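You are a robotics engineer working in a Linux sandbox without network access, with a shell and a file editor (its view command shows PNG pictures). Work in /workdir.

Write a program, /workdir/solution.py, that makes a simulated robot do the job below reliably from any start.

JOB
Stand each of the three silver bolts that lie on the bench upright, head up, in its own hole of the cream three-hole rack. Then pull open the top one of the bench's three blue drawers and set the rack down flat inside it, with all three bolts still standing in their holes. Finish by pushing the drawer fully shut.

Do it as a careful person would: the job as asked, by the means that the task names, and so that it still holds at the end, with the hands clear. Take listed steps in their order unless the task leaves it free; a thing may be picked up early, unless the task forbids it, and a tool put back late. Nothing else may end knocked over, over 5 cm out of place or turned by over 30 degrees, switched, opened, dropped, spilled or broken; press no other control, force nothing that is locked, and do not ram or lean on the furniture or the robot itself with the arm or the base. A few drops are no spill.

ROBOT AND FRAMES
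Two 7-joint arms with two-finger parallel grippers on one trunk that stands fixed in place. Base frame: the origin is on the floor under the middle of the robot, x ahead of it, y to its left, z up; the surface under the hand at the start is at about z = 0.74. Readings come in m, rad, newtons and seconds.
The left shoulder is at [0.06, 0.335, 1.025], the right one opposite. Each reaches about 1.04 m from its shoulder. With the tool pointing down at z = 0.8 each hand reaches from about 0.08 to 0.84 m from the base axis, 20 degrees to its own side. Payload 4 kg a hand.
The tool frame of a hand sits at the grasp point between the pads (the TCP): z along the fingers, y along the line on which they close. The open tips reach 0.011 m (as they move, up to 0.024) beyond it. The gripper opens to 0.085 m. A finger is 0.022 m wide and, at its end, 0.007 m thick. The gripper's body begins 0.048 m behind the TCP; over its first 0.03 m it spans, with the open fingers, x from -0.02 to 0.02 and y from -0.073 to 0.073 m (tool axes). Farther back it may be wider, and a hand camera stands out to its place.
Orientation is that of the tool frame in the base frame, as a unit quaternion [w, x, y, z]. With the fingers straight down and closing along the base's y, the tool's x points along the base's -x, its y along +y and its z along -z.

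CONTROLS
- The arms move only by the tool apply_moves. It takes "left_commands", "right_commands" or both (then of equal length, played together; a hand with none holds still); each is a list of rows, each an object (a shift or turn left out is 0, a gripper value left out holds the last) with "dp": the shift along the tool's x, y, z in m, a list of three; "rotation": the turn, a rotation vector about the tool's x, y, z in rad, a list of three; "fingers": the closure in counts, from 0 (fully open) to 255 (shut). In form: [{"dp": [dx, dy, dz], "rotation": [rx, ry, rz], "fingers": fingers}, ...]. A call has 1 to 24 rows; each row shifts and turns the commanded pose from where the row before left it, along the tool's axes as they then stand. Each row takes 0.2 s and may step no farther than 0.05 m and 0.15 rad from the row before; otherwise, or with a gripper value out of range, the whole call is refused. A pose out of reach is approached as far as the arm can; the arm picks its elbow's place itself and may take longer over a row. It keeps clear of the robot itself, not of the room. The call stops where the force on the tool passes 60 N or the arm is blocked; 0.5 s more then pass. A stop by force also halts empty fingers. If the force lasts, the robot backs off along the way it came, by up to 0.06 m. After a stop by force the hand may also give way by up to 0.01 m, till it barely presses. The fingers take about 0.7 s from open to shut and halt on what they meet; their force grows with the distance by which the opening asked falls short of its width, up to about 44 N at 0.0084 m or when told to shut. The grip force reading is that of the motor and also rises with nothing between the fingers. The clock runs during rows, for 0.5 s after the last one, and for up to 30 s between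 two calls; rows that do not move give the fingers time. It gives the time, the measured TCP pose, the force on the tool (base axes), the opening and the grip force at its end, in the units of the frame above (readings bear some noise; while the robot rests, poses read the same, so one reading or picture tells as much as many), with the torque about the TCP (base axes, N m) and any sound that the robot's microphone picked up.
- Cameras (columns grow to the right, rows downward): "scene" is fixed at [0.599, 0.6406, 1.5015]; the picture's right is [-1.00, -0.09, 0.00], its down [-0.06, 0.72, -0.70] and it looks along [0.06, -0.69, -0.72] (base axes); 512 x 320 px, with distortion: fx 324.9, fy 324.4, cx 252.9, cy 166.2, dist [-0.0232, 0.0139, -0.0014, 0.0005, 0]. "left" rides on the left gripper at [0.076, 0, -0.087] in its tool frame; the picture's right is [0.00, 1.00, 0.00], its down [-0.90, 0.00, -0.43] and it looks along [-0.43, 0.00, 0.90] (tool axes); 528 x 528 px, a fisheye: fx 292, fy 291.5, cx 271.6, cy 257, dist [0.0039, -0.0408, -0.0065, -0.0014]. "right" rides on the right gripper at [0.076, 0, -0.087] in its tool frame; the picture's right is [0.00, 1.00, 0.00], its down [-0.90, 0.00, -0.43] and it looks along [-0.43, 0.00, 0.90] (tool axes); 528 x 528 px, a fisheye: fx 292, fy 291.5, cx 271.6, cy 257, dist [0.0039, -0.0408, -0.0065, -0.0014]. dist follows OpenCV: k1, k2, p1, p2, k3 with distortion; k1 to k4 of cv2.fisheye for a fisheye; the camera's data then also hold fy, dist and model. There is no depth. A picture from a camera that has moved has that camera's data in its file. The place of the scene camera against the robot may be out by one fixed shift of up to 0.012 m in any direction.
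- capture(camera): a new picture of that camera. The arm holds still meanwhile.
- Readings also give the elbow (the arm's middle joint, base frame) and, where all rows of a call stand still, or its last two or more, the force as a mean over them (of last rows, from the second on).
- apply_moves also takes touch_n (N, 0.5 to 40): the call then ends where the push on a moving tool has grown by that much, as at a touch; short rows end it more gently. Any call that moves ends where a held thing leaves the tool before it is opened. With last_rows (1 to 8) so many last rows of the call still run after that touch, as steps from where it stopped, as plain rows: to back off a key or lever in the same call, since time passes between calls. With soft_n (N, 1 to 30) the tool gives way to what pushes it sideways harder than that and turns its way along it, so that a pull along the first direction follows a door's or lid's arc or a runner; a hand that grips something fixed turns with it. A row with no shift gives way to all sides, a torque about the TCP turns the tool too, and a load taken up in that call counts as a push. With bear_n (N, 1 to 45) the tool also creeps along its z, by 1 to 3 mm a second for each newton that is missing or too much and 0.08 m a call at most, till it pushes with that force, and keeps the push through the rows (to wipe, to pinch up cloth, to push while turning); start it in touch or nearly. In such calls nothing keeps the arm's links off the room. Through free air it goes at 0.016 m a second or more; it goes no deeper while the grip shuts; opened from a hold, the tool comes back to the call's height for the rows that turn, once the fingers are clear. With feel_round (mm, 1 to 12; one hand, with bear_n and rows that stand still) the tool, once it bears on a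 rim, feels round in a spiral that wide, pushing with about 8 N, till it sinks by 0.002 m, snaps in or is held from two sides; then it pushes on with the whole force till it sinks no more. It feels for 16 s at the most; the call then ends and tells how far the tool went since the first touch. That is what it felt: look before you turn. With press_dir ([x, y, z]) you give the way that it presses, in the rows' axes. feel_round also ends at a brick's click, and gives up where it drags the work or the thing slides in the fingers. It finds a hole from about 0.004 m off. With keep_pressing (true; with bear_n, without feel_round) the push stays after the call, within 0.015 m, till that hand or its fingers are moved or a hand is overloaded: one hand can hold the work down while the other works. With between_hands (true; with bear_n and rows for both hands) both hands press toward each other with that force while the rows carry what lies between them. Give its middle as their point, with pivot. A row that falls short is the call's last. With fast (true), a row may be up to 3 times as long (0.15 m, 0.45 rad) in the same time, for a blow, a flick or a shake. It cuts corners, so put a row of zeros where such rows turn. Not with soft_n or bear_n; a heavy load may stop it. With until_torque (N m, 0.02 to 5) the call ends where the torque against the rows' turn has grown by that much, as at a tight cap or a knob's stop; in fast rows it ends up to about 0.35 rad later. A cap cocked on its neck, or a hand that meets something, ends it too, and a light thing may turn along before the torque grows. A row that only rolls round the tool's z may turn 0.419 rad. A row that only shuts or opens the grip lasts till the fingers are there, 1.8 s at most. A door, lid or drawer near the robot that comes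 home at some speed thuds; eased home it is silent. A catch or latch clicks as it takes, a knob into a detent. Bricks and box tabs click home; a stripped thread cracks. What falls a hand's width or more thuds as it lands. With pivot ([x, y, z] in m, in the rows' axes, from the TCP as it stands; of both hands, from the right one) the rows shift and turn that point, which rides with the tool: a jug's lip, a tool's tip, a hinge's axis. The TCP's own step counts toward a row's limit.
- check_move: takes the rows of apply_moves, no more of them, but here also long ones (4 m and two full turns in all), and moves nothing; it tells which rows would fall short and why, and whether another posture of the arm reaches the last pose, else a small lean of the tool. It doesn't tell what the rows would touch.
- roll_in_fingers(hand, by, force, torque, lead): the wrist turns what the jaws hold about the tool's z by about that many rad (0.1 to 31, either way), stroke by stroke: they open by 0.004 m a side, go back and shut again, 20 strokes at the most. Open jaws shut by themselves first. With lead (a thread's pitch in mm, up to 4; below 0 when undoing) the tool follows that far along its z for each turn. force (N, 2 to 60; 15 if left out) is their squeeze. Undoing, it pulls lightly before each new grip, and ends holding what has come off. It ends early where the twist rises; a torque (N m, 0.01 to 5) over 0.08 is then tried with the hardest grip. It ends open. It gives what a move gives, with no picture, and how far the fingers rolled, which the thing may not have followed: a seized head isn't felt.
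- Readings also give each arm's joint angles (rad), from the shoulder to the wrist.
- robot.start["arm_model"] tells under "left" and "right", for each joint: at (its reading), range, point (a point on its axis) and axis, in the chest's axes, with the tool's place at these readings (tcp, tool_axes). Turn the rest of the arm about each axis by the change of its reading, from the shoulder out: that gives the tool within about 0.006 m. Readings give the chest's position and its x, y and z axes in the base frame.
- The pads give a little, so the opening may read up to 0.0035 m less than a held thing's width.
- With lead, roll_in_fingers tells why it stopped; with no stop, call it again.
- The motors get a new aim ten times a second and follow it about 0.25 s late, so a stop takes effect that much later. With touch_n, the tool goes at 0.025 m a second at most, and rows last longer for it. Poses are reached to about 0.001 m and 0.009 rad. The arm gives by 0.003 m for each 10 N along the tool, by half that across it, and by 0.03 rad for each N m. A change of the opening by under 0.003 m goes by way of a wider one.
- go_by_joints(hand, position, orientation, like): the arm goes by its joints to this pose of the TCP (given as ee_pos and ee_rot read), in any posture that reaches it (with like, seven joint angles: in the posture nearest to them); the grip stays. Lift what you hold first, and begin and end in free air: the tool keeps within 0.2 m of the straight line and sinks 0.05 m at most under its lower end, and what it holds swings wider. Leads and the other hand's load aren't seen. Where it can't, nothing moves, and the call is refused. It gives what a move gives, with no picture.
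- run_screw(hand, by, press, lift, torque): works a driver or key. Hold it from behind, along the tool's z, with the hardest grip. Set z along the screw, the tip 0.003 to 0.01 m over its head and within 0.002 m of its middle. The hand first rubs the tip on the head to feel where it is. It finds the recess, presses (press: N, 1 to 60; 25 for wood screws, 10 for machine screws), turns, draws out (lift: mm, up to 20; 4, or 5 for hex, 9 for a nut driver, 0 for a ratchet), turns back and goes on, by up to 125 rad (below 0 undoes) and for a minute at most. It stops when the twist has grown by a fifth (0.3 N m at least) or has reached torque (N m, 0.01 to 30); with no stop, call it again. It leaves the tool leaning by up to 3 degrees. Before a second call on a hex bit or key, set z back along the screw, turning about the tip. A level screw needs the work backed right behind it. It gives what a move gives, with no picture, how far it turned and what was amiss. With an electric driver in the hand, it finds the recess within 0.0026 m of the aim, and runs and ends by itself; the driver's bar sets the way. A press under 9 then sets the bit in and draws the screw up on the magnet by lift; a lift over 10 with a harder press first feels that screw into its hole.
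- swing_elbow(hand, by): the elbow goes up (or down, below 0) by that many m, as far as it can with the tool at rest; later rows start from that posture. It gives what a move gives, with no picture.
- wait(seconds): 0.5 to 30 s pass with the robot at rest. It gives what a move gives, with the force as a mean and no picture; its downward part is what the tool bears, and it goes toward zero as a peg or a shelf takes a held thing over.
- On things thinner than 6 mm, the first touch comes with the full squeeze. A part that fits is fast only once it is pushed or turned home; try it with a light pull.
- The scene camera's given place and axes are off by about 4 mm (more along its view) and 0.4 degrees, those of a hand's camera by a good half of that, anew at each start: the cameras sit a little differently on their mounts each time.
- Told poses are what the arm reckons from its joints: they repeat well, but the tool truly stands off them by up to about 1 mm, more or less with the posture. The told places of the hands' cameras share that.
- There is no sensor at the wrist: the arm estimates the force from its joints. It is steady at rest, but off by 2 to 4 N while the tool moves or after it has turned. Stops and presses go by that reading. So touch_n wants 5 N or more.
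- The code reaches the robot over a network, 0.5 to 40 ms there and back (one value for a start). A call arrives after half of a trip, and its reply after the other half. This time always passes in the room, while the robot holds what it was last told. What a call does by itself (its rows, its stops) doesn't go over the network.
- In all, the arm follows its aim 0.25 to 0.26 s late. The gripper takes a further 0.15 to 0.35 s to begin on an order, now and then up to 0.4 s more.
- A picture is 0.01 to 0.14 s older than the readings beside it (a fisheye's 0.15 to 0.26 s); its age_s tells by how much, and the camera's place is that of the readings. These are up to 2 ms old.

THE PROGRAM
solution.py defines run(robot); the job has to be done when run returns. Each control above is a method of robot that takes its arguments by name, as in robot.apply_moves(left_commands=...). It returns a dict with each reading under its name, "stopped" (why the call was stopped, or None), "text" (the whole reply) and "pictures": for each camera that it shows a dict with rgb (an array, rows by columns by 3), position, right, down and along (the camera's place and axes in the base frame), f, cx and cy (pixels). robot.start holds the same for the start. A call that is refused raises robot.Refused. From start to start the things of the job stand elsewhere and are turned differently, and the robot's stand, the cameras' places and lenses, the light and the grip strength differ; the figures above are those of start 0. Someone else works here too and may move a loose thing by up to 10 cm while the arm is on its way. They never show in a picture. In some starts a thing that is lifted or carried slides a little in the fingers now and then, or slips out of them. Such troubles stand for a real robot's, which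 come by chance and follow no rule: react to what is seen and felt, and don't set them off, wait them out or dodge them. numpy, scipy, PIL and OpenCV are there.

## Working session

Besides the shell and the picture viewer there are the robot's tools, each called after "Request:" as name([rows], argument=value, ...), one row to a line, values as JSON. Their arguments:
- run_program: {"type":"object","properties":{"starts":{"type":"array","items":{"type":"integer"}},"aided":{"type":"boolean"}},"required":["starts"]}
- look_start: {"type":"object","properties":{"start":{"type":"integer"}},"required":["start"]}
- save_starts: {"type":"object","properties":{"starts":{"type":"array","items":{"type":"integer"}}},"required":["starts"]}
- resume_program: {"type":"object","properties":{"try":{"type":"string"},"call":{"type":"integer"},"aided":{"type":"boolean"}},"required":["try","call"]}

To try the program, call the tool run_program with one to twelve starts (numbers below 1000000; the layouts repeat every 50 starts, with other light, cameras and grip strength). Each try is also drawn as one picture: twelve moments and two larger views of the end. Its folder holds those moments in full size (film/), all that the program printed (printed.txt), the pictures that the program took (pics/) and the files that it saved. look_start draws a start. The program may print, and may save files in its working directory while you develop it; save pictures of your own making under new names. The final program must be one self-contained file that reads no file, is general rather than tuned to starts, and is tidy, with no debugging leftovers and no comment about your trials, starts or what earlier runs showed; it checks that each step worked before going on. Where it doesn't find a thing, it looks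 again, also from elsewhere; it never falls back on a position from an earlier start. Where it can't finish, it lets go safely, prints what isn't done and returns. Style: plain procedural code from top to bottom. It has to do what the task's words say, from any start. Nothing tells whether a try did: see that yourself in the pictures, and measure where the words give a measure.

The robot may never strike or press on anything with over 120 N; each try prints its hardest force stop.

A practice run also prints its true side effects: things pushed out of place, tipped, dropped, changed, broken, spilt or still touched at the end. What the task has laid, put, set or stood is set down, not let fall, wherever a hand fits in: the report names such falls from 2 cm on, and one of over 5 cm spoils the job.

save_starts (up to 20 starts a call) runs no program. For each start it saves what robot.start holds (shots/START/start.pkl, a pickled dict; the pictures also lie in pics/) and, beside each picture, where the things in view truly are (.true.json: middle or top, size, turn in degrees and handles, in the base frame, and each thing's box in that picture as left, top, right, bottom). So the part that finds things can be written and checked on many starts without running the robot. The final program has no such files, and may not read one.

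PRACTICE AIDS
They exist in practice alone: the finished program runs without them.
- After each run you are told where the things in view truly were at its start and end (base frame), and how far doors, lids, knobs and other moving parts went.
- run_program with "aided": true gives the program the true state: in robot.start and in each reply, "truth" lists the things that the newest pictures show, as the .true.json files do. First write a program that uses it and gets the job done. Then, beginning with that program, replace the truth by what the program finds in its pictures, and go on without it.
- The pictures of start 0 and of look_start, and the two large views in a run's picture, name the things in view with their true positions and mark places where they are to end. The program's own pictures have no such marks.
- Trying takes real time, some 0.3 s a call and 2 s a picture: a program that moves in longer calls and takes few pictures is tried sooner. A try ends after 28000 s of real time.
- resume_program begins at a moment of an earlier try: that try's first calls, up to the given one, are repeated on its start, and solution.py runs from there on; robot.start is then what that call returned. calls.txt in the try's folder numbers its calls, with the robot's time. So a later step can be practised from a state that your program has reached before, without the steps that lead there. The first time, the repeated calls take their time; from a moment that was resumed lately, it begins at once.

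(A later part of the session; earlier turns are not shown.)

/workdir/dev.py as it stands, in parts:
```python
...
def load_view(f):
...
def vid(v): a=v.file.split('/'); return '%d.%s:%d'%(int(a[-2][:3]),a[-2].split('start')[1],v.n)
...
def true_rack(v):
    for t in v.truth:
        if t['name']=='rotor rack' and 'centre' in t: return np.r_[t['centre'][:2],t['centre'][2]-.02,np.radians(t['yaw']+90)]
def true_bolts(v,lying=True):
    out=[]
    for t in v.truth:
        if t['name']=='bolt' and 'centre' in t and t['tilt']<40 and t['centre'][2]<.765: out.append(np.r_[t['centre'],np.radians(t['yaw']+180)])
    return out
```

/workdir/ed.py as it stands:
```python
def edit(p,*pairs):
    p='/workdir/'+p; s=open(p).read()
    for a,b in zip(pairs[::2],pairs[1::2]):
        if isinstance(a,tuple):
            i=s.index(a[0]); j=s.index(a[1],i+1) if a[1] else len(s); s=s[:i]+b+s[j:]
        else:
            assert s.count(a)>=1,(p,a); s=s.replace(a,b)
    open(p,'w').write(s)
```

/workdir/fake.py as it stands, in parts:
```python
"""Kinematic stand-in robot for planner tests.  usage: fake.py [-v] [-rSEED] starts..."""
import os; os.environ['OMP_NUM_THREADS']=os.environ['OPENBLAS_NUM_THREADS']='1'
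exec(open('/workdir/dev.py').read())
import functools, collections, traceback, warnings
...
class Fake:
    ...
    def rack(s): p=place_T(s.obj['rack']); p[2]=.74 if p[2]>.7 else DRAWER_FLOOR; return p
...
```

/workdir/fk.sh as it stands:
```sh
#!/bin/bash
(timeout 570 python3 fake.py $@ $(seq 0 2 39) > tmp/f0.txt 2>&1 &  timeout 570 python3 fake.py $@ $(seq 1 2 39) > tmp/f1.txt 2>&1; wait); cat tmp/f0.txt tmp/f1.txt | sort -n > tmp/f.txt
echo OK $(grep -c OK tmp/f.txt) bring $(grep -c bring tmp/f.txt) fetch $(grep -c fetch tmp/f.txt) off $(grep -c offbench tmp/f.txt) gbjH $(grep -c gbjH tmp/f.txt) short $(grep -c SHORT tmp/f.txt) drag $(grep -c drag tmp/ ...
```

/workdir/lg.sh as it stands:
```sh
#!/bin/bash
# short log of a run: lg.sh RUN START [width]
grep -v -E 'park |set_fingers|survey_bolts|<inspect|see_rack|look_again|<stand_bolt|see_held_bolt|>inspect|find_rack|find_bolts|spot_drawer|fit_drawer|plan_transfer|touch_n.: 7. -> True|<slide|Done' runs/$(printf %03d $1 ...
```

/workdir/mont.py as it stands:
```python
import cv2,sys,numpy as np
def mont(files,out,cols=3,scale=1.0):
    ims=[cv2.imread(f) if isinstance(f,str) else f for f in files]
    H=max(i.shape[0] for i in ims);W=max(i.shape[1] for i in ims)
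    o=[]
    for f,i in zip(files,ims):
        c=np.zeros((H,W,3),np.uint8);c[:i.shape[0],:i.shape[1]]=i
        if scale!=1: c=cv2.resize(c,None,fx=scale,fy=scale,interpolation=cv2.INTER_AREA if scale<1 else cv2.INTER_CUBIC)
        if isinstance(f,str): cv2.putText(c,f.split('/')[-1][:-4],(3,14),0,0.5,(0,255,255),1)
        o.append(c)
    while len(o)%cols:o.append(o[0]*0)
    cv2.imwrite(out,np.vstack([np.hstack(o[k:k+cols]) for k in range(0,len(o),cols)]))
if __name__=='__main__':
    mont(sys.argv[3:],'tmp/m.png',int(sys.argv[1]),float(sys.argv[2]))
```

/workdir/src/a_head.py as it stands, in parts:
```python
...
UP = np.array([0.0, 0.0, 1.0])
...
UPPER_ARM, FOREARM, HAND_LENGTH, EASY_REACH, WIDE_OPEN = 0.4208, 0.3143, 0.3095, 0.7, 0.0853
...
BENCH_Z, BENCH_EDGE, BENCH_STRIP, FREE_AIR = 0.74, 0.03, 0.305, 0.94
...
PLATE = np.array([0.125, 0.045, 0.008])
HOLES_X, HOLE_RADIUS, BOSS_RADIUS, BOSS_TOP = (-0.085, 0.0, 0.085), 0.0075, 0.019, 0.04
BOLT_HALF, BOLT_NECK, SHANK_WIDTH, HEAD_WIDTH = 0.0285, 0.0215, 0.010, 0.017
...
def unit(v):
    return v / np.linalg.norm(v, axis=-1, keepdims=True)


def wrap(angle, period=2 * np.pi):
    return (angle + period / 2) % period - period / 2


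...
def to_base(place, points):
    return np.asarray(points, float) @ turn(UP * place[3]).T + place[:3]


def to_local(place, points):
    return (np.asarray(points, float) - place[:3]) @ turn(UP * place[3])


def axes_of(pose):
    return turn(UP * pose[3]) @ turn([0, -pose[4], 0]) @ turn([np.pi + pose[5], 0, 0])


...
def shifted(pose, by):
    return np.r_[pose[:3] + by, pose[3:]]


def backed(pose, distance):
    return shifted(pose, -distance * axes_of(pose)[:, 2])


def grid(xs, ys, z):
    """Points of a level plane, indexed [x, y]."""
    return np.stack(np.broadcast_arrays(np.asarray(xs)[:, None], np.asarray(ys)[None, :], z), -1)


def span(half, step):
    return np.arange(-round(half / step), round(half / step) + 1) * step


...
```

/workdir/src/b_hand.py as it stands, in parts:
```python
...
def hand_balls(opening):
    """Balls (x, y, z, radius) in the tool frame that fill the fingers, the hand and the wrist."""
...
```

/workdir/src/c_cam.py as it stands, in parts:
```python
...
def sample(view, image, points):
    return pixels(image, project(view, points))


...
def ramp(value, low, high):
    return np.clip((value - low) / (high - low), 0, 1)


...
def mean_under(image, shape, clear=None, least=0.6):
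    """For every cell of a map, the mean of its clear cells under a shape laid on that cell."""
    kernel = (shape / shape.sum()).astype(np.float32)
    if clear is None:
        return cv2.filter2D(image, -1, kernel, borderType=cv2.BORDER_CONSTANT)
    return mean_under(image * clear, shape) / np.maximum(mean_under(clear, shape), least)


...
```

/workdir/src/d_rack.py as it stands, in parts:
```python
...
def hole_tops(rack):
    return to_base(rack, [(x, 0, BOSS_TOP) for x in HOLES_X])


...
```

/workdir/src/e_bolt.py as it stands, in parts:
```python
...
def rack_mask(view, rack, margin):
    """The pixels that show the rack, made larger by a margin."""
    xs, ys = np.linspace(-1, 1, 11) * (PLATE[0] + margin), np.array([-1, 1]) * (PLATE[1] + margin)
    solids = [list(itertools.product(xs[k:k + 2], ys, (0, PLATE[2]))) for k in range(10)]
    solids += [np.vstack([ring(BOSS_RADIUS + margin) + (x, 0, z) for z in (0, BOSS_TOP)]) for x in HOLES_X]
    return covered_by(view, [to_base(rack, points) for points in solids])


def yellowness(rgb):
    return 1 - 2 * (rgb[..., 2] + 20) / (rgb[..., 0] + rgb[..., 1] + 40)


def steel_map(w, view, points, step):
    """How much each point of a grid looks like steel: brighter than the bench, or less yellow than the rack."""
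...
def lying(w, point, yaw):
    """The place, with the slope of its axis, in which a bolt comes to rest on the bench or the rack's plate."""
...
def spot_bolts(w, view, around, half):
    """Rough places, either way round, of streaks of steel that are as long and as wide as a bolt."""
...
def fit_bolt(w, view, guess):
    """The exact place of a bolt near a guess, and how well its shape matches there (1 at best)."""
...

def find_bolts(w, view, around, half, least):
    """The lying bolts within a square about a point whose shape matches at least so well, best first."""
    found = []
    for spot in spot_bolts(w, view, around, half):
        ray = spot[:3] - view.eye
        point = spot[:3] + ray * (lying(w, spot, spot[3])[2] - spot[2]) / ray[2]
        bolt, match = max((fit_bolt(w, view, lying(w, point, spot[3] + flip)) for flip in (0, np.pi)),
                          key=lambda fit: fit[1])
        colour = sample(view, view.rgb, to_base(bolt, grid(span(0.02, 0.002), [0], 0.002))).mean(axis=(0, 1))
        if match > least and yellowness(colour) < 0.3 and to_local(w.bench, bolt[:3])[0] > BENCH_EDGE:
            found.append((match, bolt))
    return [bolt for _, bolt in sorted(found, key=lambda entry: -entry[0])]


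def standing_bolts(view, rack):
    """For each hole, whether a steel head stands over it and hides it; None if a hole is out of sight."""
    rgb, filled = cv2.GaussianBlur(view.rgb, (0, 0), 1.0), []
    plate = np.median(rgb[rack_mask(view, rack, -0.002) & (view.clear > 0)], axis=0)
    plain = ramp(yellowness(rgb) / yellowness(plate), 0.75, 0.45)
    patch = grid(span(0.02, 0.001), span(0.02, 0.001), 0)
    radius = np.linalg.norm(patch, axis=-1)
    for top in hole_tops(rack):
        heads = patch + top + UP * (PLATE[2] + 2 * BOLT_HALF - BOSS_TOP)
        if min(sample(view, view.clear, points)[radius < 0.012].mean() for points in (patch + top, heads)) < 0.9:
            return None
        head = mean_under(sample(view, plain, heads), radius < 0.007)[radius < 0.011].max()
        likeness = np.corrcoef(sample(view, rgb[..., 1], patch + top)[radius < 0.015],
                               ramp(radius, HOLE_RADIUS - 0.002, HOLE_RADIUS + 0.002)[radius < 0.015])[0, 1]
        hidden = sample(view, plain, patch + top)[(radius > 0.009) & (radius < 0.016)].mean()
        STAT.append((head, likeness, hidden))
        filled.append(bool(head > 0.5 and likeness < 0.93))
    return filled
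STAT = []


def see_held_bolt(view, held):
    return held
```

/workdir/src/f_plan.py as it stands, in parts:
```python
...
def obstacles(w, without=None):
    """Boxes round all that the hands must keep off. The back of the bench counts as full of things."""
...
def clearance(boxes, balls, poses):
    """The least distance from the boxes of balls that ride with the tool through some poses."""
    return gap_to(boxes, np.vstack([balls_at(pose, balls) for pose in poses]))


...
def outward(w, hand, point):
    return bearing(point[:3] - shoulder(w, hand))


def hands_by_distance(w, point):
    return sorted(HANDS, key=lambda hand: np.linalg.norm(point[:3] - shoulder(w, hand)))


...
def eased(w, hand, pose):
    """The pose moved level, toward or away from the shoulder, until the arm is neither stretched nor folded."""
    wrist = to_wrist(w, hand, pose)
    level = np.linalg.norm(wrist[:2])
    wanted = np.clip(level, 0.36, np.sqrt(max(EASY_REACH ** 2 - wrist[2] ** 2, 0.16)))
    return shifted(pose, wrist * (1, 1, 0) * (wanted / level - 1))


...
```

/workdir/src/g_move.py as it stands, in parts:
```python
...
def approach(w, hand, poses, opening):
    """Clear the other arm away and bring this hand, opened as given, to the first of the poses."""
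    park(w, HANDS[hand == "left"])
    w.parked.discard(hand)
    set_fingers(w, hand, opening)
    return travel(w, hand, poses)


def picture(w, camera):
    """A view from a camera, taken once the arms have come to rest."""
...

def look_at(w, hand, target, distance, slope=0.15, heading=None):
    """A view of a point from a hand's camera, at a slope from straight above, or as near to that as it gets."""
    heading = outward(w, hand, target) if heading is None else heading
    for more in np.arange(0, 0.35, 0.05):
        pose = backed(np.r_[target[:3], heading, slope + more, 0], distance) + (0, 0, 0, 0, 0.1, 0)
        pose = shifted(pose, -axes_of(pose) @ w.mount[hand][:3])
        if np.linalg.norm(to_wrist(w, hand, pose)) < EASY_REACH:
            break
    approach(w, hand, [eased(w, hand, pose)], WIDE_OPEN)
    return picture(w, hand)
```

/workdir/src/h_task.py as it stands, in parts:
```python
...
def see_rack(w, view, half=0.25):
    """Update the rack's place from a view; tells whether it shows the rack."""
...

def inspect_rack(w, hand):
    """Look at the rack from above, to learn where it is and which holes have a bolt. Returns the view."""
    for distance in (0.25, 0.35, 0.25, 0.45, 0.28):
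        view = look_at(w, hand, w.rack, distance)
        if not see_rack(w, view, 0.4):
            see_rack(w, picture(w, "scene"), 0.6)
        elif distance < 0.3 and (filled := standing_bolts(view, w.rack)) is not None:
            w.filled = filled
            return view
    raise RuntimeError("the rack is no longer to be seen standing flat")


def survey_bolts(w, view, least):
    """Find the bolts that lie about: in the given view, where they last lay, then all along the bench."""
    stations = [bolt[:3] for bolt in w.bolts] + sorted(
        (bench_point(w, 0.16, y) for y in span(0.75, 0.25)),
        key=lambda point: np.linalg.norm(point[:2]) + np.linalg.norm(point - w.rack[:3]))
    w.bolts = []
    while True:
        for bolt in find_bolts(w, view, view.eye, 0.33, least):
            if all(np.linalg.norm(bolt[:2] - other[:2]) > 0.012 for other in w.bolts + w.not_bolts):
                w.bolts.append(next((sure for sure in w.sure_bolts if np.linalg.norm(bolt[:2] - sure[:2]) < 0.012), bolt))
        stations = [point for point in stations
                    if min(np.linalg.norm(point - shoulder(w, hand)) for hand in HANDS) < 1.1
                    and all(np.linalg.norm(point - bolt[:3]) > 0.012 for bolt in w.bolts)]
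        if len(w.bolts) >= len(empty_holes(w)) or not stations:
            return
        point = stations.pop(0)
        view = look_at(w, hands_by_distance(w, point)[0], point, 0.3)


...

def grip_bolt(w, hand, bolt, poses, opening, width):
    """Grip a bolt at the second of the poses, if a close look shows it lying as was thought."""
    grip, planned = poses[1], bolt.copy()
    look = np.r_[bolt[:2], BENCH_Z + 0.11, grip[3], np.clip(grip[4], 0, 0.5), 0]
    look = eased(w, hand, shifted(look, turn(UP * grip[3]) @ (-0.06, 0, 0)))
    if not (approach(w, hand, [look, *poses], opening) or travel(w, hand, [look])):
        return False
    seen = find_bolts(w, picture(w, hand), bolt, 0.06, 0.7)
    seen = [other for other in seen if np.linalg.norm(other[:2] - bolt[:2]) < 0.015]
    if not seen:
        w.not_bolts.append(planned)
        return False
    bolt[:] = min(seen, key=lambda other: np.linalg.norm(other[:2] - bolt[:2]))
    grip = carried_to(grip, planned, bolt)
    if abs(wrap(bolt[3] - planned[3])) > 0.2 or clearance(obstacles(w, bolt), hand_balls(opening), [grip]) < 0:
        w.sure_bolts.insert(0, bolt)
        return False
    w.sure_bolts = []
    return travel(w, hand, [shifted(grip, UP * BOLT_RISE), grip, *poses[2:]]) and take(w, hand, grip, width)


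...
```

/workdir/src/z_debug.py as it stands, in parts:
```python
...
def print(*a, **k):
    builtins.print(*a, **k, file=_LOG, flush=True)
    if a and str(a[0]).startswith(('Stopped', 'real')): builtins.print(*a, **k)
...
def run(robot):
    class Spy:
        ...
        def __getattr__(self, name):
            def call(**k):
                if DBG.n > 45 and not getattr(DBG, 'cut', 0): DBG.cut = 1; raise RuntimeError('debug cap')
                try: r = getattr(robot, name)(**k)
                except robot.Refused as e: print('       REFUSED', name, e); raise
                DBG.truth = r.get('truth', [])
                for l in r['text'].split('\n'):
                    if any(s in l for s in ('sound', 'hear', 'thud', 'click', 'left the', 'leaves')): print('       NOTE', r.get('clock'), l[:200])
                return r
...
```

View /workdir/tmp/m.png

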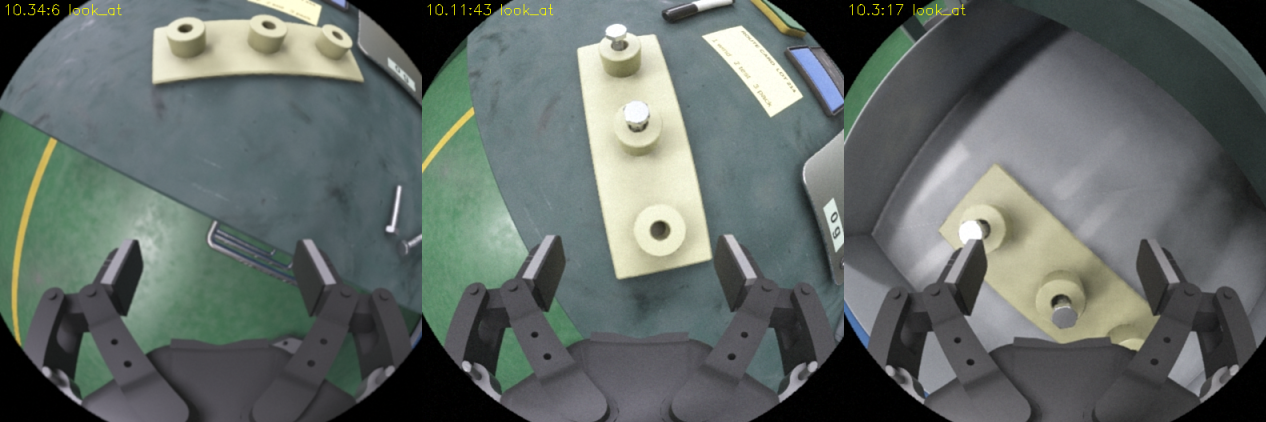

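```bash
cd /workdir && python3 - <<'E'
from ed import edit
edit('src/g_move.py',('def look_at',None),'''def look_at(w, hand, target, distance, slope=0.15, heading=None):
    """A view of a point from a hand's camera, at a slope from straight above, as nearly as reach and room allow."""
    heading = outward(w, hand, target) if heading is None else heading
    boxes, balls, options = obstacles(w), hand_balls(WIDE_OPEN), []
    for off, more, farther in itertools.product(span(1.2, 0.4), span(0.35, 0.07), (0, 0.04, 0.08, 0.16)):
        pose = backed(np.r_[target[:3], heading + off, slope + more, 0], distance + farther) + (0, 0, 0, 0, 0.1, 0)
        pose = shifted(pose, -axes_of(pose) @ w.mount[hand][:3])
        easy = eased(w, hand, pose)
        cost = (0.1 + slope) * abs(off) + abs(more) + 3 * farther + 10 * np.linalg.norm(easy - pose)
        options.append((cost + 100 * (clearance(boxes, balls, [easy]) < 0.025), easy))
    approach(w, hand, [min(options, key=lambda option: option[0])[1]], WIDE_OPEN)
    return picture(w, hand)
''')
edit('src/e_bolt.py',('def standing_bolts','def see_held'),'''def standing_bolts(view, rack):
    """For each hole, whether a steel head stands over it and spoils its round outline; None if it is out of sight."""
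    rgb, filled = cv2.GaussianBlur(view.rgb, (0, 0), 0.8), []
    plate = np.median(rgb[rack_mask(view, rack, -0.002) & (view.clear > 0)], axis=0)
    plain = ramp(yellowness(rgb) / yellowness(plate), 0.75, 0.45)
    patch = grid(span(0.02, 0.001), span(0.02, 0.001), 0)
    radius = np.linalg.norm(patch, axis=-1)
    disc = patch[radius < 0.0165][None]
    empty = ramp(np.linalg.norm(disc[0], axis=1), HOLE_RADIUS - 0.002, HOLE_RADIUS + 0.002)
    for top in hole_tops(rack):
        head = top + UP * (PLATE[2] + 2 * BOLT_HALF - BOSS_TOP)
        steel = mean_under(sample(view, plain, patch + head), radius < 0.007)[radius < 0.011].max()
        likeness = max(np.corrcoef(sample(view, rgb[..., 2], disc + top + shift)[0], empty)[0, 1]
                       for shift in patch[radius < 0.0016])
        STAT.append((steel, likeness, unit(view.eye - top)[2]))
        shown = (unit(view.eye - top)[2] > 0.7
                 and min(sample(view, view.clear, disc + point).mean() for point in (top, head)) > 0.9)
        filled.append(bool(steel > 0.5 and likeness < 0.93) if shown else None)
    return filled
STAT = []


''')
edit('src/h_task.py',('def inspect_rack','def survey_bolts'),'''def inspect_rack(w, hand):
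    """Look at the rack from above, to learn where it is and which holes have a bolt. Returns the view."""
    seen, unsure = None, {0, 1, 2}
    for distance in (0.25, 0.3, 0.45, 0.25):
        view = look_at(w, hand, w.rack, distance)
        if see_rack(w, view, 0.4):
            seen = view
            for hole, filled in enumerate(standing_bolts(view, w.rack)):
                if filled is not None:
                    w.filled[hole] = filled
                    unsure.discard(hole)
        else:
            see_rack(w, picture(w, "scene"), 0.6)
        if not unsure:
            break
        hand = hands_by_distance(w, w.rack)[0]
    if seen is None:
        raise RuntimeError("the rack is no longer to be seen standing flat")
    return seen


''')
edit('src/z_debug.py',"DBG.n > 45","DBG.n > 55")
E
python3 tmp/t8.py | tail -2; ./fk.sh; ./build.sh
```

```text
True 26 [[1.0, 1.0, 1.0, 1.0, 1.0], [0.09, 0.25, 0.58, 0.87, 0.88], [0.74, 0.75, 0.85, 0.98, 0.99]]
False 49 [[0.0, 0.0, 0.17, 1.0, 1.0], [0.64, 0.66, 0.99, 0.99, 0.99], [0.58, 0.71, 0.93, 0.99, 0.99]]
OK 40 bring 9 fetch 10 off 7 gbjH 0 short 0 drag 0
1583 solution.py
```

Request:
run_program(starts=[28,34,11,0,1,2,13,5], aided=true)

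```text
start 28: the program ran to its end; ended at 413 s after 209 calls; force stops 0; side effects: none; picture: runs/011_start28/film.png
truly, at the start (base frame, m): bolt middle [0.751, 0.065, 0.749], turned 19.0 degrees; first rack hole top [0.546, 0.305, 0.748], turned -51.0 degrees; bolt middle [0.92, -0.03, 0.749], turned -31.0 degrees; second rack hole top [0.612, 0.358, 0.748], turned -51.0 degrees; bolt middle [0.751, 0.184, 0.749], turned -131.0 degrees; third rack hole top [0.679, 0.411, 0.748], turned -51.0 degrees; top bench drawer middle [0.751, 0.256, 0.604], slid to 0.0 (shut 0.0, open 0.42); rotor rack middle [0.612, 0.358, 0.76], turned -51.0 degrees; marker pen middle [0.668, 0.548, 0.749], turned -127.0 degrees; route card middle [0.749, 0.467, 0.74], turned -42.0 degrees; sponge middle [0.799, 0.629, 0.756]
truly, at the end (base frame, m): top bench drawer middle [0.751, 0.256, 0.604], slid to -0.0 (shut 0.0, open 0.42)
truly, parts that move: top bench drawer slides from 0 (shut) to 420 (open) mm: 0 at the start, 0 to 257.7 on the way, -0 at the end; kitchen scale tare button slides from 0 (shut) to 2 (open) mm: -0 at the start, -0 to -0 on the way, -0 at the end; middle bench drawer slides from 0 (shut) to 420 (open) mm: 0 at the start, 0 to 0 on the way, 0 at the end; bottom bench drawer slides from 0 (shut) to 420 (open) mm: 0 at the start, 0 to 0 on the way, 0 at the end
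real 526 cpu 45

start 34: the program ran to its end; ended at 317 s after 199 calls; force stops 0; side effects: none; picture: runs/011_start34/film.png
truly, at the start (base frame, m): bolt middle [0.807, -0.152, 0.749], turned -41.0 degrees; first rack hole top [0.963, -0.083, 0.748], turned -12.0 degrees; bolt middle [0.755, -0.177, 0.749], turned -99.0 degrees; second rack hole top [0.98, 0.0, 0.748], turned -12.0 degrees; bolt middle [0.625, -0.345, 0.749], turned -177.0 degrees; third rack hole top [0.997, 0.083, 0.748], turned -12.0 degrees; top bench drawer middle [0.928, -0.15, 0.604], slid to 0.0 (shut 0.0, open 0.42); rotor rack middle [0.98, 0.0, 0.76], turned -12.0 degrees
truly, at the end (base frame, m): bolt middle [0.963, -0.084, 0.777], turned 167.0 degrees; first rack hole top [0.966, -0.083, 0.748], turned -11.0 degrees; bolt middle [0.978, -0.001, 0.777], turned -172.0 degrees; second rack hole top [0.981, 0.0, 0.748], turned -11.0 degrees; bolt middle [0.994, 0.082, 0.777], turned 178.0 degrees; third rack hole top [0.997, 0.084, 0.748], turned -11.0 degrees; top bench drawer middle [0.743, 0.034, 0.604], slid to 0.2605 (shut 0.0, open 0.42); rotor rack middle [0.981, 0.0, 0.76], turned -11.0 degrees; top bench drawer top [0.785, -0.007, 0.567], turned 135.0 degrees; ball bearing middle [0.605, -0.661, 0.745], turned -1.0 degrees; ball bearing middle [0.442, -1.001, 0.745], turned 60.0 degrees; end shield middle [0.548, -0.944, 0.755], turned 133.0 degrees; ball bearing middle [0.675, -0.668, 0.745], turned 131.0 degrees; wound stator middle [0.696, -0.838, 0.793], turned -116.0 degrees; tester power switch middle [0.424, -1.11, 0.803], turned to 0.0 degrees (shut 0.0, open 90.0)
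truly, parts that move: top bench drawer slides from 0 (shut) to 420 (open) mm: 0 at the start, 0 to 260.5 on the way, 260.5 at the end; kitchen scale tare button slides from 0 (shut) to 2 (open) mm: -0 at the start, -0 to -0 on the way, -0 at the end; middle bench drawer slides from 0 (shut) to 420 (open) mm: 0 at the start, 0 to 0 on the way, 0 at the end; bottom bench drawer slides from 0 (shut) to 420 (open) mm: 0 at the start, 0 to 0 on the way, 0 at the end; tester power switch turns from 0 (shut) to 90 (open) degrees: 0 at the start, 0 to 0 on the way, 0 at the end
Stopped: the rack could not be carried to the drawer. Not done: set the rack in the drawer; shut the drawer.
real 409 cpu 38

start 11: the program ran to its end; ended at 378 s after 196 calls; force stops 0; side effects: none; picture: runs/011_start11/film.png
truly, at the start (base frame, m): bolt middle [0.419, -0.57, 0.749], turned -115.0 degrees; first rack hole top [0.597, -0.655, 0.748], turned -109.0 degrees; bolt middle [0.222, -0.685, 0.749], turned 80.0 degrees; second rack hole top [0.678, -0.682, 0.748], turned -109.0 degrees; bolt middle [0.176, -0.584, 0.749], turned 129.0 degrees; third rack hole top [0.759, -0.709, 0.748], turned -109.0 degrees; top bench drawer middle [0.55, -0.712, 0.604], slid to 0.0 (shut 0.0, open 0.42); rotor rack middle [0.678, -0.682, 0.76], turned -109.0 degrees; kitchen scale tare button middle [0.435, -0.834, 0.759], slid to -0.0 (shut 0.0, open 0.002); bare stator core middle [0.288, -0.878, 0.76], turned -102.0 degrees; kitchen scale middle [0.49, -0.92, 0.749], turned 180.0 degrees
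truly, at the end (base frame, m): bolt middle [0.176, -0.584, 0.749], turned 129.0 degrees; first rack hole top [0.597, -0.655, 0.748], turned -109.0 degrees; bolt middle [0.68, -0.679, 0.777], turned 157.0 degrees; second rack hole top [0.678, -0.682, 0.748], turned -109.0 degrees; bolt middle [0.756, -0.708, 0.777], turned 109.0 degrees; third rack hole top [0.759, -0.709, 0.748], turned -109.0 degrees; top bench drawer middle [0.55, -0.712, 0.604], slid to 0.0 (shut 0.0, open 0.42); rotor rack middle [0.678, -0.682, 0.76], turned -109.0 degrees; kitchen scale tare button middle [0.435, -0.834, 0.759], slid to -0.0 (shut 0.0, open 0.002); bare stator core middle [0.288, -0.878, 0.76], turned -102.0 degrees; bare stator core middle [0.128, -0.868, 0.76], turned 171.0 degrees; kitchen scale middle [0.49, -0.92, 0.749], turned 180.0 degrees
truly, parts that move: top bench drawer slides from 0 (shut) to 420 (open) mm: 0 at the start, 0 to 0 on the way, 0 at the end; kitchen scale tare button slides from 0 (shut) to 2 (open) mm: -0 at the start, -0 to -0 on the way, -0 at the end; middle bench drawer slides from 0 (shut) to 420 (open) mm: 0 at the start, 0 to 0 on the way, 0 at the end
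Stopped: debug cap. Not done: stand the bolts in the rack; open the top drawer; set the rack in the drawer; shut the drawer.
real 525 cpu 114

start 0: the program ran to its end; ended at 271 s after 152 calls; force stops 0; side effects: none; picture: runs/011_start0/film.png
truly, at the start (base frame, m): bolt middle [0.679, -0.26, 0.749], turned 28.0 degrees; first rack hole top [0.934, -0.031, 0.748], turned 147.0 degrees; bolt middle [0.736, -0.322, 0.749], turned 133.0 degrees; second rack hole top [0.887, -0.103, 0.748], turned 147.0 degrees; bolt middle [0.576, -0.289, 0.749], turned 104.0 degrees; third rack hole top [0.841, -0.174, 0.748], turned 147.0 degrees; top bench drawer middle [0.857, -0.15, 0.604], slid to 0.0 (shut 0.0, open 0.42); rotor rack middle [0.887, -0.103, 0.76], turned 147.0 degrees; bare stator core middle [0.669, -0.558, 0.76], turned -144.0 degrees
truly, at the end (base frame, m): top bench drawer middle [0.857, -0.15, 0.604], slid to 0.0 (shut 0.0, open 0.42); ball bearing middle [0.534, -0.661, 0.745], turned -1.0 degrees; end shield middle [0.477, -0.944, 0.755], turned 133.0 degrees; wound stator middle [0.626, -0.838, 0.793], turned -116.0 degrees; ball bearing middle [0.605, -0.668, 0.745], turned 131.0 degrees; ball bearing middle [0.371, -1.001, 0.745], turned 60.0 degrees; tester power switch middle [0.354, -1.11, 0.803], turned to 0.0 degrees (shut 0.0, open 90.0); bare stator core middle [0.669, -0.558, 0.76], turned -144.0 degrees
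truly, parts that move: top bench drawer slides from 0 (shut) to 420 (open) mm: 0 at the start, 0 to 259 on the way, 0 at the end; kitchen scale tare button slides from 0 (shut) to 2 (open) mm: -0 at the start, -0 to -0 on the way, -0 at the end; middle bench drawer slides from 0 (shut) to 420 (open) mm: 0 at the start, 0 to 0 on the way, 0 at the end; bottom bench drawer slides from 0 (shut) to 420 (open) mm: 0 at the start, 0 to 0 on the way, 0 at the end; tester power switch turns from 0 (shut) to 90 (open) degrees: 0 at the start, 0 to 0 on the way, 0 at the end
real 355 cpu 23

start 1: the program ran to its end; ended at 301 s after 163 calls; force stops 0; side effects: none; picture: runs/011_start1/film.png
truly, at the start (base frame, m): bolt middle [0.769, 0.245, 0.749], turned 4.0 degrees; first rack hole top [0.718, 0.712, 0.748], turned 143.0 degrees; bolt middle [0.652, 0.466, 0.749], turned 52.0 degrees; second rack hole top [0.666, 0.644, 0.748], turned 143.0 degrees; bolt middle [0.753, 0.154, 0.749], turned -68.0 degrees; third rack hole top [0.615, 0.576, 0.748], turned 143.0 degrees; top bench drawer middle [0.762, 0.55, 0.604], slid to 0.0 (shut 0.0, open 0.42); rotor rack middle [0.666, 0.644, 0.76], turned 143.0 degrees
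truly, at the end (base frame, m): top bench drawer middle [0.762, 0.55, 0.604], slid to 0.0 (shut 0.0, open 0.42)
truly, parts that move: top bench drawer slides from 0 (shut) to 420 (open) mm: 0 at the start, 0 to 257.5 on the way, 0 at the end; kitchen scale tare button slides from 0 (shut) to 2 (open) mm: -0 at the start, -0 to -0 on the way, -0 at the end; middle bench drawer slides from 0 (shut) to 420 (open) mm: 0 at the start, 0 to 0 on the way, 0 at the end; bottom bench drawer slides from 0 (shut) to 420 (open) mm: 0 at the start, 0 to 0 on the way, 0 at the end
real 390 cpu 25

start 2: the program ran to its end; ended at 379 s after 180 calls; force stops 0; side effects: none; picture: runs/011_start2/film.png
truly, at the start (base frame, m): bolt middle [0.504, -0.465, 0.749], turned -170.0 degrees; first rack hole top [1.004, -0.027, 0.748], turned 146.0 degrees; bolt middle [0.624, -0.271, 0.749], turned 179.0 degrees; second rack hole top [0.957, -0.097, 0.748], turned 146.0 degrees; bolt middle [0.595, -0.528, 0.749], turned 154.0 degrees; third rack hole top [0.909, -0.167, 0.748], turned 146.0 degrees; top bench drawer middle [0.892, -0.185, 0.604], slid to 0.0 (shut 0.0, open 0.42); rotor rack middle [0.957, -0.097, 0.76], turned 146.0 degrees
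truly, at the end (base frame, m): bolt middle [1.001, -0.028, 0.777], turned 164.0 degrees; first rack hole top [1.004, -0.027, 0.748], turned 146.0 degrees; bolt middle [0.953, -0.097, 0.777], turned 174.0 degrees; second rack hole top [0.957, -0.097, 0.748], turned 146.0 degrees; bolt middle [0.905, -0.167, 0.777], turned 169.0 degrees; third rack hole top [0.909, -0.167, 0.748], turned 146.0 degrees; top bench drawer middle [0.708, -0.001, 0.604], slid to 0.2607 (shut 0.0, open 0.42); rotor rack middle [0.957, -0.097, 0.76], turned 146.0 degrees; top bench drawer top [0.749, -0.042, 0.567], turned 135.0 degrees; ball bearing middle [0.569, -0.697, 0.745], turned -1.0 degrees; ball bearing middle [0.64, -0.704, 0.745], turned 131.0 degrees; end shield middle [0.513, -0.979, 0.755], turned 133.0 degrees; wound stator middle [0.661, -0.873, 0.793], turned -116.0 degrees; ball bearing middle [0.407, -1.036, 0.745], turned 60.0 degrees
truly, parts that move: top bench drawer slides from 0 (shut) to 420 (open) mm: 0 at the start, 0 to 260.7 on the way, 260.7 at the end; kitchen scale tare button slides from 0 (shut) to 2 (open) mm: -0 at the start, -0 to -0 on the way, -0 at the end; middle bench drawer slides from 0 (shut) to 420 (open) mm: 0 at the start, 0 to 0 on the way, 0 at the end
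Stopped: the rack could not be carried to the drawer. Not done: set the rack in the drawer; shut the drawer.
real 456 cpu 34

start 13: the program ran to its end; ended at 300 s after 172 calls; force stops 0; side effects: none; picture: runs/011_start13/film.png
truly, at the start (base frame, m): bolt middle [0.966, -0.171, 0.749], turned 96.0 degrees; first rack hole top [0.854, -0.145, 0.748], turned -41.0 degrees; bolt middle [0.75, -0.342, 0.749], turned -66.0 degrees; second rack hole top [0.909, -0.081, 0.748], turned -41.0 degrees; bolt middle [0.65, -0.255, 0.749], turned -64.0 degrees; third rack hole top [0.965, -0.016, 0.748], turned -41.0 degrees; top bench drawer middle [0.963, -0.114, 0.604], slid to 0.0 (shut 0.0, open 0.42); rotor rack middle [0.909, -0.081, 0.76], turned -41.0 degrees; bare stator core middle [0.775, -0.523, 0.76], turned -144.0 degrees; ball bearing middle [0.64, -0.626, 0.745], turned -1.0 degrees; ball bearing middle [0.711, -0.633, 0.745], turned 131.0 degrees
truly, at the end (base frame, m): top bench drawer middle [0.963, -0.114, 0.604], slid to -0.0 (shut 0.0, open 0.42); ball bearing middle [0.477, -0.965, 0.745], turned 60.0 degrees; end shield middle [0.583, -0.909, 0.755], turned 133.0 degrees; ball bearing middle [0.64, -0.626, 0.745], turned -1.0 degrees; tester power switch middle [0.46, -1.075, 0.803], turned to 0.0 degrees (shut 0.0, open 90.0); bare stator core middle [0.237, -1.057, 0.76], turned 0.0 degrees
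truly, parts that move: top bench drawer slides from 0 (shut) to 420 (open) mm: 0 at the start, 0 to 259.9 on the way, -0 at the end; kitchen scale tare button slides from 0 (shut) to 2 (open) mm: -0 at the start, -0 to -0 on the way, -0 at the end; middle bench drawer slides from 0 (shut) to 420 (open) mm: 0 at the start, 0 to 0 on the way, 0 at the end; bottom bench drawer slides from 0 (shut) to 420 (open) mm: 0 at the start, 0 to 0 on the way, 0 at the end; tester power switch turns from 0 (shut) to 90 (open) degrees: 0 at the start, 0 to 0 on the way, 0 at the end
real 395 cpu 24

start 5: the program ran to its end; ended at 467 s after 234 calls; force stops 0; side effects: none; picture: runs/011_start5/film.png
truly, at the start (base frame, m): bolt middle [0.658, -0.183, 0.749], turned -121.0 degrees; first rack hole top [0.871, -0.065, 0.748], turned -43.0 degrees; bolt middle [0.577, -0.342, 0.749], turned 68.0 degrees; second rack hole top [0.928, -0.002, 0.748], turned -43.0 degrees; bolt middle [0.659, -0.328, 0.749], turned -75.0 degrees; third rack hole top [0.986, 0.06, 0.748], turned -43.0 degrees; top bench drawer middle [0.928, -0.15, 0.604], slid to 0.0 (shut 0.0, open 0.42); rotor rack middle [0.928, -0.002, 0.76], turned -43.0 degrees
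truly, at the end (base frame, m): bolt middle [0.861, -0.059, 0.777], turned -177.0 degrees; first rack hole top [0.865, -0.06, 0.748], turned -44.0 degrees; bolt middle [0.922, -0.002, 0.777], turned 174.0 degrees; second rack hole top [0.924, 0.001, 0.748], turned -44.0 degrees; bolt middle [0.982, 0.062, 0.777], turned -178.0 degrees; third rack hole top [0.983, 0.061, 0.748], turned -44.0 degrees; top bench drawer middle [0.745, 0.033, 0.604], slid to 0.2581 (shut 0.0, open 0.42); rotor rack middle [0.924, 0.001, 0.76], turned -44.0 degrees; top bench drawer top [0.786, -0.008, 0.567], turned 135.0 degrees; ball bearing middle [0.605, -0.661, 0.745], turned -1.0 degrees; ball bearing middle [0.442, -1.001, 0.745], turned 60.0 degrees; end shield middle [0.548, -0.944, 0.755], turned 133.0 degrees; ball bearing middle [0.675, -0.668, 0.745], turned 131.0 degrees; wound stator middle [0.696, -0.838, 0.793], turned -116.0 degrees; tester power switch middle [0.424, -1.11, 0.803], turned to 0.0 degrees (shut 0.0, open 90.0)
truly, parts that move: top bench drawer slides from 0 (shut) to 420 (open) mm: 0 at the start, 0 to 258.1 on the way, 258.1 at the end; tester power switch turns from 0 (shut) to 90 (open) degrees: 0 at the start, 0 to 0 on the way, 0 at the end; kitchen scale tare button slides from 0 (shut) to 2 (open) mm: -0 at the start, -0 to -0 on the way, -0 at the end; middle bench drawer slides from 0 (shut) to 420 (open) mm: 0 at the start, 0 to 0 on the way, 0 at the end
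Stopped: the rack could not be carried to the drawer. Not done: set the rack in the drawer; shut the drawer.
real 554 cpu 27
```

```bash
cd /workdir; ./lg.sh 11 34 220| grep -A7 -m1 '>move_rack'; grep -h 'set_fingers.* 0 ->' runs/011*/log.txt | awk '{print $NF}' | sort | uniq -c | awk '{printf "%s:%s ",$2,$1}'; echo; grep -h -E 'HELD' runs/011*/log.txt | sed -E 's/ +/ /g;s/([0-9]\.[0-9])[0-9]+/\1/g' | paste - - ; grep -E 'STANDERR|NOTE|REFUSED|touch_n.: 6. -> False' runs/011*/log.txt | sed -E 's/ +/ /g; s/runs.011_start//; s/.log.txt//' | cut -c1-150 | head -20
```

```text
 229.3 >move_rack (left ..5.. [0.782 -0.155 0.74 0.965] ([0.970 0.004 0.848 -0.343 0.91 0] ..8.. [0.774 -0.147 0.773 -0.743 0.91 0] [0.774 -0.147 0.848 -0.743 0.91 0]))
 RACKERR v24 True [0.845 1.564] 0.3 0 [0.98, 0.0, 0.76]
 241.4 take left [0.970 0.005 0.773 -0.343 0.91 0] 0.038 -> True 
 241.4 >carry left [0.980 0.001 0.74 1.366] <(68, 4)> [0.782 -0.155 0.74 0.965] 0.054 0.075
 243.0 move left ([0.970 0.005 0.803 -0.352 0.910 0.011]) 0.015 -> False at [0.964 0.008 0.774 -0.348 0.881 0.009] F [-0.6, 0.4, 0.3] ['stops so far: 1', 'stopped in row 3 (left hand): the arm was blocked; the commanded 
 246.9 <carry -> False 
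 246.9 <move_rack -> None 
 246.9 <bring_rack_nearer -> None 
0:1 0.0095:9 0.0096:14 0.0097:3 0.0115:1 0.0116:5 0.0117:1 0.0118:2 0.012:3 0.0387:1 0.0393:1 0.0394:1 0.0395:1 0.0396:1 0.04:2 0.0402:8 0.0576:1 
 HELD v10 true [-5.0 -0.6 19.4] 30 est [-4.9 21.2] 29.8	 HELD v14 true [-4.8 -0.6 20.2] 29 est [-4.7 21.9] 29.1
 HELD v18 true [-4.8 -0.2 19.1] 34 est [-4.8 20.3] 34.3	 HELD v10 true [-4.6 -0.2 20.9] 29 est [-4.4 22.0] 29.0
 HELD v11 true [-6.4 -0.8 22.6] 28 est [-4.4 22.0] 29.2	 HELD v15 true [-4.3 -0.3 20.0] 29 est [-4.4 21.8] 28.9
 HELD v19 true [-4.9 -0.6 20.4] 29 est [-4.8 21.7] 29.3	 HELD v20 true [-5.1 -0.5 20.1] 29 est [-4.7 22.2] 29.3
 HELD v27 true [-5.8 -0.4 20.3] 30 est [-4.7 21.9] 29.5	 HELD v10 true [-5.3 -0.3 20.3] 29 est [-5.5 22.3] 29.1
 HELD v14 true [-3.8 -0.6 19.8] 29 est [-4.4 21.4] 29.3	 HELD v20 true [-3.7 -0.4 20.7] 29 est [-4.0 22.3] 29.1
 HELD v12 true [-5.2 0.1 19.6] 29 est [-4.4 21.5] 29.2	 HELD v16 true [-5.6 -0.7 19.4] 29 est [-5.2 21.6] 29.2
 HELD v20 true [-4.6 -0.4 19.9] 30 est [-5.1 21.1] 29.7	 HELD v16 true [-5.1 -0.1 20.1] 29 est [-4.8 21.7] 29.4
 HELD v23 true [-5.6 -0.5 22.7] 28 est [-4.5 22.3] 29.0	 HELD v29 true [-5.2 -1.0 19.8] 29 est [-4.7 22.1] 29.2
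 HELD v11 true [-5.2 -0.6 20.3] 30 est [-4.8 22.1] 29.8	 HELD v15 true [-4.7 -1.2 21.3] 24 est [-5.0 23.3] 23.6
 HELD v22 true [-4.3 -0.2 20.4] 30 est [-4.4 21.7] 29.7	 HELD v12 true [-5.4 -0.1 19.7] 29 est [-4.9 21.1] 29.4
 HELD v16 true [-5.3 0.0 20.4] 30 est [-4.5 21.9] 29.6	 HELD v20 true [-5.1 -0.3 20.9] 29 est [-4.9 22.1] 29.3
1: 69.0 move left ([0.7004 0.7018 0.7998 0.5262 1.31 0]) 0.002 {'touch_n': 6} -> False at [0.702 0.7013 0.8242 0.5458 1.29 -0.008] F [-0.2, 0.0, 0.4] 
1: REFUSED go_by_joints it found no way there; nothing moved
1: NOTE 273.1 heard: thud
```

```bash
cd /workdir && for s in 34 2 5; do grep -h -A1 '>carry' runs/011_start$s/log.txt | grep ' move ' | head -2 | sed -E 's/ +/ /g' | cut -c1-520; done; echo; ./lg.sh 11 11 130 | sed -n '22,40p'; grep -h 'BOLTERR.*close' runs/011*/log.txt | sed -E 's/ +/ /g; s/BOLTERR//; s/close//' | paste - - - - -
```

```text
 159.9 move right ([0.6356 -0.2678 0.7616 0.1064 0 -0]) 0.004 {'touch_n': 7} -> False at [0.6356 -0.2681 0.7657 0.104 0.0002 0.004] F [-0.4, -0.8, 2.3] q [0.02, 0.94, -0.16, 1.33, 0.17, 0.88, -0.12] ["stopped in row 7 (right hand): the force on the tool changed by as much as was asked; the commanded pose now lies on the row's line, as far along as t", "stopped in row 7 (right hand): the force on the tool changed by as much as was asked; the commanded pose now lies on the row's line, as far along as the tool got"]
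 243.0 move left ([0.9701 0.005 0.8037 -0.3524 0.9106 0.0116]) 0.015 -> False at [0.964 0.0084 0.774 -0.3488 0.8818 0.0091] F [-0.6, 0.4, 0.3] q [0.47, 1.51, 0.78, 0.39, -1.05, 0.48, 0.33] ['stops so far: 1', 'stopped in row 3 (left hand): the arm was blocked; the commanded pose is now the measured one', 'stopped in row 3 (left hand): the arm was blocked; the commanded pose is now the measured one']
 193.0 move left ([0.9211 0.0042 0.8042 -0.7142 0.7819 0.0004]) 0.015 -> False at [0.9146 0.0056 0.7756 -0.7075 0.7542 -0.01] F [-1.0, 0.2, -3.5] q [0.23, 1.44, -0.15, 0.41, -0.33, 0.66, 0.71] ['stops so far: 1', 'stopped in row 3 (left hand): the arm was blocked; the commanded pose is now the measured one', 'stopped in row 3 (left hand): the arm was blocked; the commanded pose is now the measured one']
 227.9 move left ([0.9201 0.005 0.8048 -0.7211 0.7715 -0.0006]) 0.015 -> False at [0.9136 0.006 0.776 -0.7145 0.7451 -0.013] F [-0.4, 0.3, -5.8] q [0.23, 1.44, -0.18, 0.38, -0.29, 0.68, 0.69] ['stops so far: 2', 'stopped in row 3 (left hand): the arm was blocked; the commanded pose is now the measured one', 'stopped in row 3 (left hand): the arm was blocked; the commanded pose is now the measured one']

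 RACKERR v28 True [0.732 -0.426] 0.4 0 [0.678, -0.682, 0.76]
 191.9 standing_bolts v28 -> (True True False) 
 BOLTERR v28 [ 28.4 35.4 -22. ] 1.8 
 BOLTERR v28 [ 30.4 17.5 -22. ] 139.6 
 BOLTERR v28 [ 11.2 32.3 -22. ] -36.0 
 BOLTERR v28 [-117.3 -230.6 -30. ] -159.7 
 239.0 >stand_bolt right [0.485 -0.849 0.747 3.113 0.07] [0.476 -0.849 0.767 3.113 -0.19 0] 0.032
 RACKERR v37 True [0.760 -0.202] 0.5 0 [0.678, -0.682, 0.76]
 259.1 standing_bolts v37 -> (True True False) 
 290.2 >stand_bolt right [0.176 -0.583 0.747 5.406 0.07] [0.182 -0.590 0.767 5.406 -0.19 0] 0.032
 RACKERR v45 True [0.809 -0.397] 0.3 0 [0.678, -0.682, 0.76]
 302.7 standing_bolts v45 -> (True True False) 
 BOLTERR v45 [ 32. 35.1 -22. ] 2.7 
 BOLTERR v45 [ 31.8 18.3 -22. ] 136.9 
 BOLTERR v45 [-117.4 -230.1 -30. ] -159.2 
 BOLTERR v45 [-122.6 -216.8 -30. ] -162.3 
 BOLTERR v45 [ 9.9 33. -22. ] -37.1 
 353.3 >fetch_bolt [0.722 -0.658 0.755 5.949 0.07]
 363.6 <fetch_bolt -> True 
  v9 [-0. 1. -2.] 0.1 	  v13 [ 0.1 -0.9 -2. ] 0.6 	  v17 [-0.4 1.3 -2. ] -0.3 	  v9 [ 0.8 -0.6 -2. ] -0.0 	  v14 [ 0.2 -0.9 -2. ] -0.0 
  v18 [-0.2 -0.7 -2. ] -0.7 	  v19 [ 0.1 1. -2. ] 0.4 	  v26 [ 0.3 -1.8 -2. ] 0.2 	  v9 [ 0.1 -0.7 -2. ] 0.2 	  v13 [ 0. -1. -2.] 0.8 
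  v16 [ 0.3 0.3 -2. ] 0.6 	  v19 [ 0.2 0.7 -2. ] -0.4 	  v11 [ 0.6 0.7 -2. ] 0.1 	  v15 [ 0.6 0.6 -2. ] 0.2 	  v19 [-0.1 0.4 -2. ] 0.3 
  v11 [-0.1 -2.3 -2. ] 0.4 	  v15 [ 0.4 -1.7 -2. ] 0.1 	  v15 [ 0.2 1. -2. ] -0.2 	  v19 [ 0.7 0.6 -2. ] -0.2 	  v22 [-0.3 0.5 -2. ] 0.4 
  v26 [-0.8 -0.9 -2. ] 0.1 	  v28 [ 0.7 -1.3 -2. ] 0.4 	  v10 [ 0.1 0.3 -2. ] 0.1 	  v14 [-0.2 -1. -2. ] 0.2 	  v14 [-0.4 -1.1 -2. ] 0.7 
  v18 [ 0.1 -1.1 -2. ] 0.4 	  v21 [-0. -0. -2.] -0.2 	  v11 [ 0.2 0.4 -2. ] 0.4 	  v15 [ 0.2 -1.6 -2. ] -0.4 	  v19 [ 0.6 -0.9 -2. ] 0.3 
```

```bash
cd /workdir && cat > tmp/t7.py <<'E'
import os; os.environ['OMP_NUM_THREADS']=os.environ['OPENBLAS_NUM_THREADS']='1'
exec(open('/workdir/dev.py').read())
cv2.setNumThreads(1)
from multiprocessing import Pool
def crop(v,b,name):
    P=to_base(b,grid(span(.045,.0005),span(.025,.0005),0.002)); im=np.ascontiguousarray(sample(v,v.rgb,P).transpose(1,0,2)[...,::-1]).astype(np.uint8); cv2.putText(im,name,(1,10),0,.36,(0,255,255),1)
    if '-s' in sys.argv:
        P=to_base(b,grid(span(.055,.0005),span(.035,.0005),0.002)); s=steel_map(v.w,v,P,.0005)[0][20:-20,20:-20].T; im=np.vstack([im,np.dstack([s*255]*3).astype(np.uint8)])
    return im
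def test(f):
    v=load_view(f); w=v.w; rows=[];fp=[];ims=[]; name=vid(v)
    if v.camera=='scene' or not {'grip_bolt','inspect_rack','survey_bolts'}&set(v.tag) or not v.truth or all(w.filled): return rows,fp,ims
    t=true_rack(v)
    if t is not None: w.rack=np.r_[t[:3],w.rack[3]+wrap(t[3]-w.rack[3],np.pi)]; w.filled=[any(b['name']=='bolt' and b['tilt']>70 and np.linalg.norm(b['centre']-h)<.012 for b in v.truth) for h in hole_tops(w.rack)]
    T=true_bolts(v); got=[]; close='grip_bolt' in v.tag
    for m,b in rated_bolts(w,v,v.eye,.1 if close else .33):
        t=[t for t in T if np.linalg.norm(t[:2]-b[:2])<.015]
        if t:
            t=t[0]; got.append(id(t)); d=1000*to_local(t,b[:3]); a=np.degrees(wrap(b[3]-t[3]))-1.1; e=to_local(t,v.eye)
            vis=sample(v,v.clear,to_base(t,grid(span(.04,.005),span(.015,.005),0))).mean()>.98
            if vis: rows.append([d[0],d[1],a,m,close,e[0]/e[2],e[1]/e[2]])
            if (vis and m<.85) or (m>.8 and (abs(a)>6 or abs(d[:2]).max()>6)): ims.append((m-close,crop(v,b,name+' %.2f %.0f'%(m,a)+' C'*close)))
        else:
            fp.append(m)
            if m>.72: ims.append((1.6-m,crop(v,b,'FP '+name+' %.2f'%m)))
    for t in T:
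        if id(t) not in got and np.linalg.norm(t[:2]-v.eye[:2])<(.07 if close else .22) and sample(v,v.clear,to_base(t,grid(span(.035,.005),span(.01,.005),0))).mean()>.98: ims.append((-2,crop(v,t,'MISS '+name)))
    return rows,fp,ims
fs=[f for p in sys.argv[1:] for f in sorted(glob.glob(f'/workdir/runs/{p}/v*.pkl'))]
out=Pool(2).map(test,fs,4); R,fp,ims=[sum((o[k] for o in out),[]) for k in range(3)]
R=np.array(R); print(len(R),'flips',(abs(R[:,2])>10).sum(),'bad',len(ims),'fp',np.round(sorted(fp)[-8:],2)); print('match',np.percentile(R[:,3],[0,2,10,50]).round(2),'close',np.percentile(R[R[:,4]>0,3],[0,10,50]).round(2)); R=R[abs(R[:,2])<10]
for k,j in((0,5),(1,6),(2,6)): c=np.polyfit(R[:,j],R[:,k],1); print(k,np.round(c,2),np.std(R[:,k]-np.polyval(c,R[:,j])).round(2),'close max',abs(R[R[:,4]>0,k]).max().round(1))
if ims: mont([i for _,i in sorted(ims,key=lambda e:e[0])[:21 if '-s' in sys.argv else 35]],'tmp/m.png',7,1)
E
python3 - <<'E'
from ed import edit
edit('src/e_bolt.py',('def find_bolts','def standing_bolts'),'''def rated_bolts(w, view, around, half):
    """All that may be a lying bolt within a square about a point, as (match, place)."""
    for spot in spot_bolts(w, view, around, half):
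        ray = spot[:3] - view.eye
        point = spot[:3] + ray * (lying(w, spot, spot[3])[2] - spot[2]) / ray[2]
        bolt, match = max((fit_bolt(w, view, lying(w, point, spot[3] + flip)) for flip in (0, np.pi)),
                          key=lambda fit: fit[1])
        colour = sample(view, view.rgb, to_base(bolt, grid(span(0.02, 0.002), [0], 0.002))).mean(axis=(0, 1))
        if yellowness(colour) < 0.3 and to_local(w.bench, bolt[:3])[0] > BENCH_EDGE:
            yield match, bolt


def find_bolts(w, view, around, half, least):
    """The lying bolts near a point whose shape matches at least so well, best first."""
    rated = sorted(rated_bolts(w, view, around, half), key=lambda entry: -entry[0])
    return [bolt for match, bolt in rated if match > least]


''')
E
time python3 tmp/t7.py '011*' -s
```

```text
124 flips 0 bad 24 fp [0.75 0.76 0.77 0.78 0.78 0.79 0.81 0.84]
match [0.58 0.73 0.96 0.97] close [0.93 0.96 0.97]
0 [-1.5   0.12] 0.74 close max 1.9
1 [ 0.69 -0.41] 1.27 close max 1.9
2 [-0.12  0.08] 0.42 close max 0.8
real	1m54.869s
user	3m41.238s
sys	0m2.091s
```

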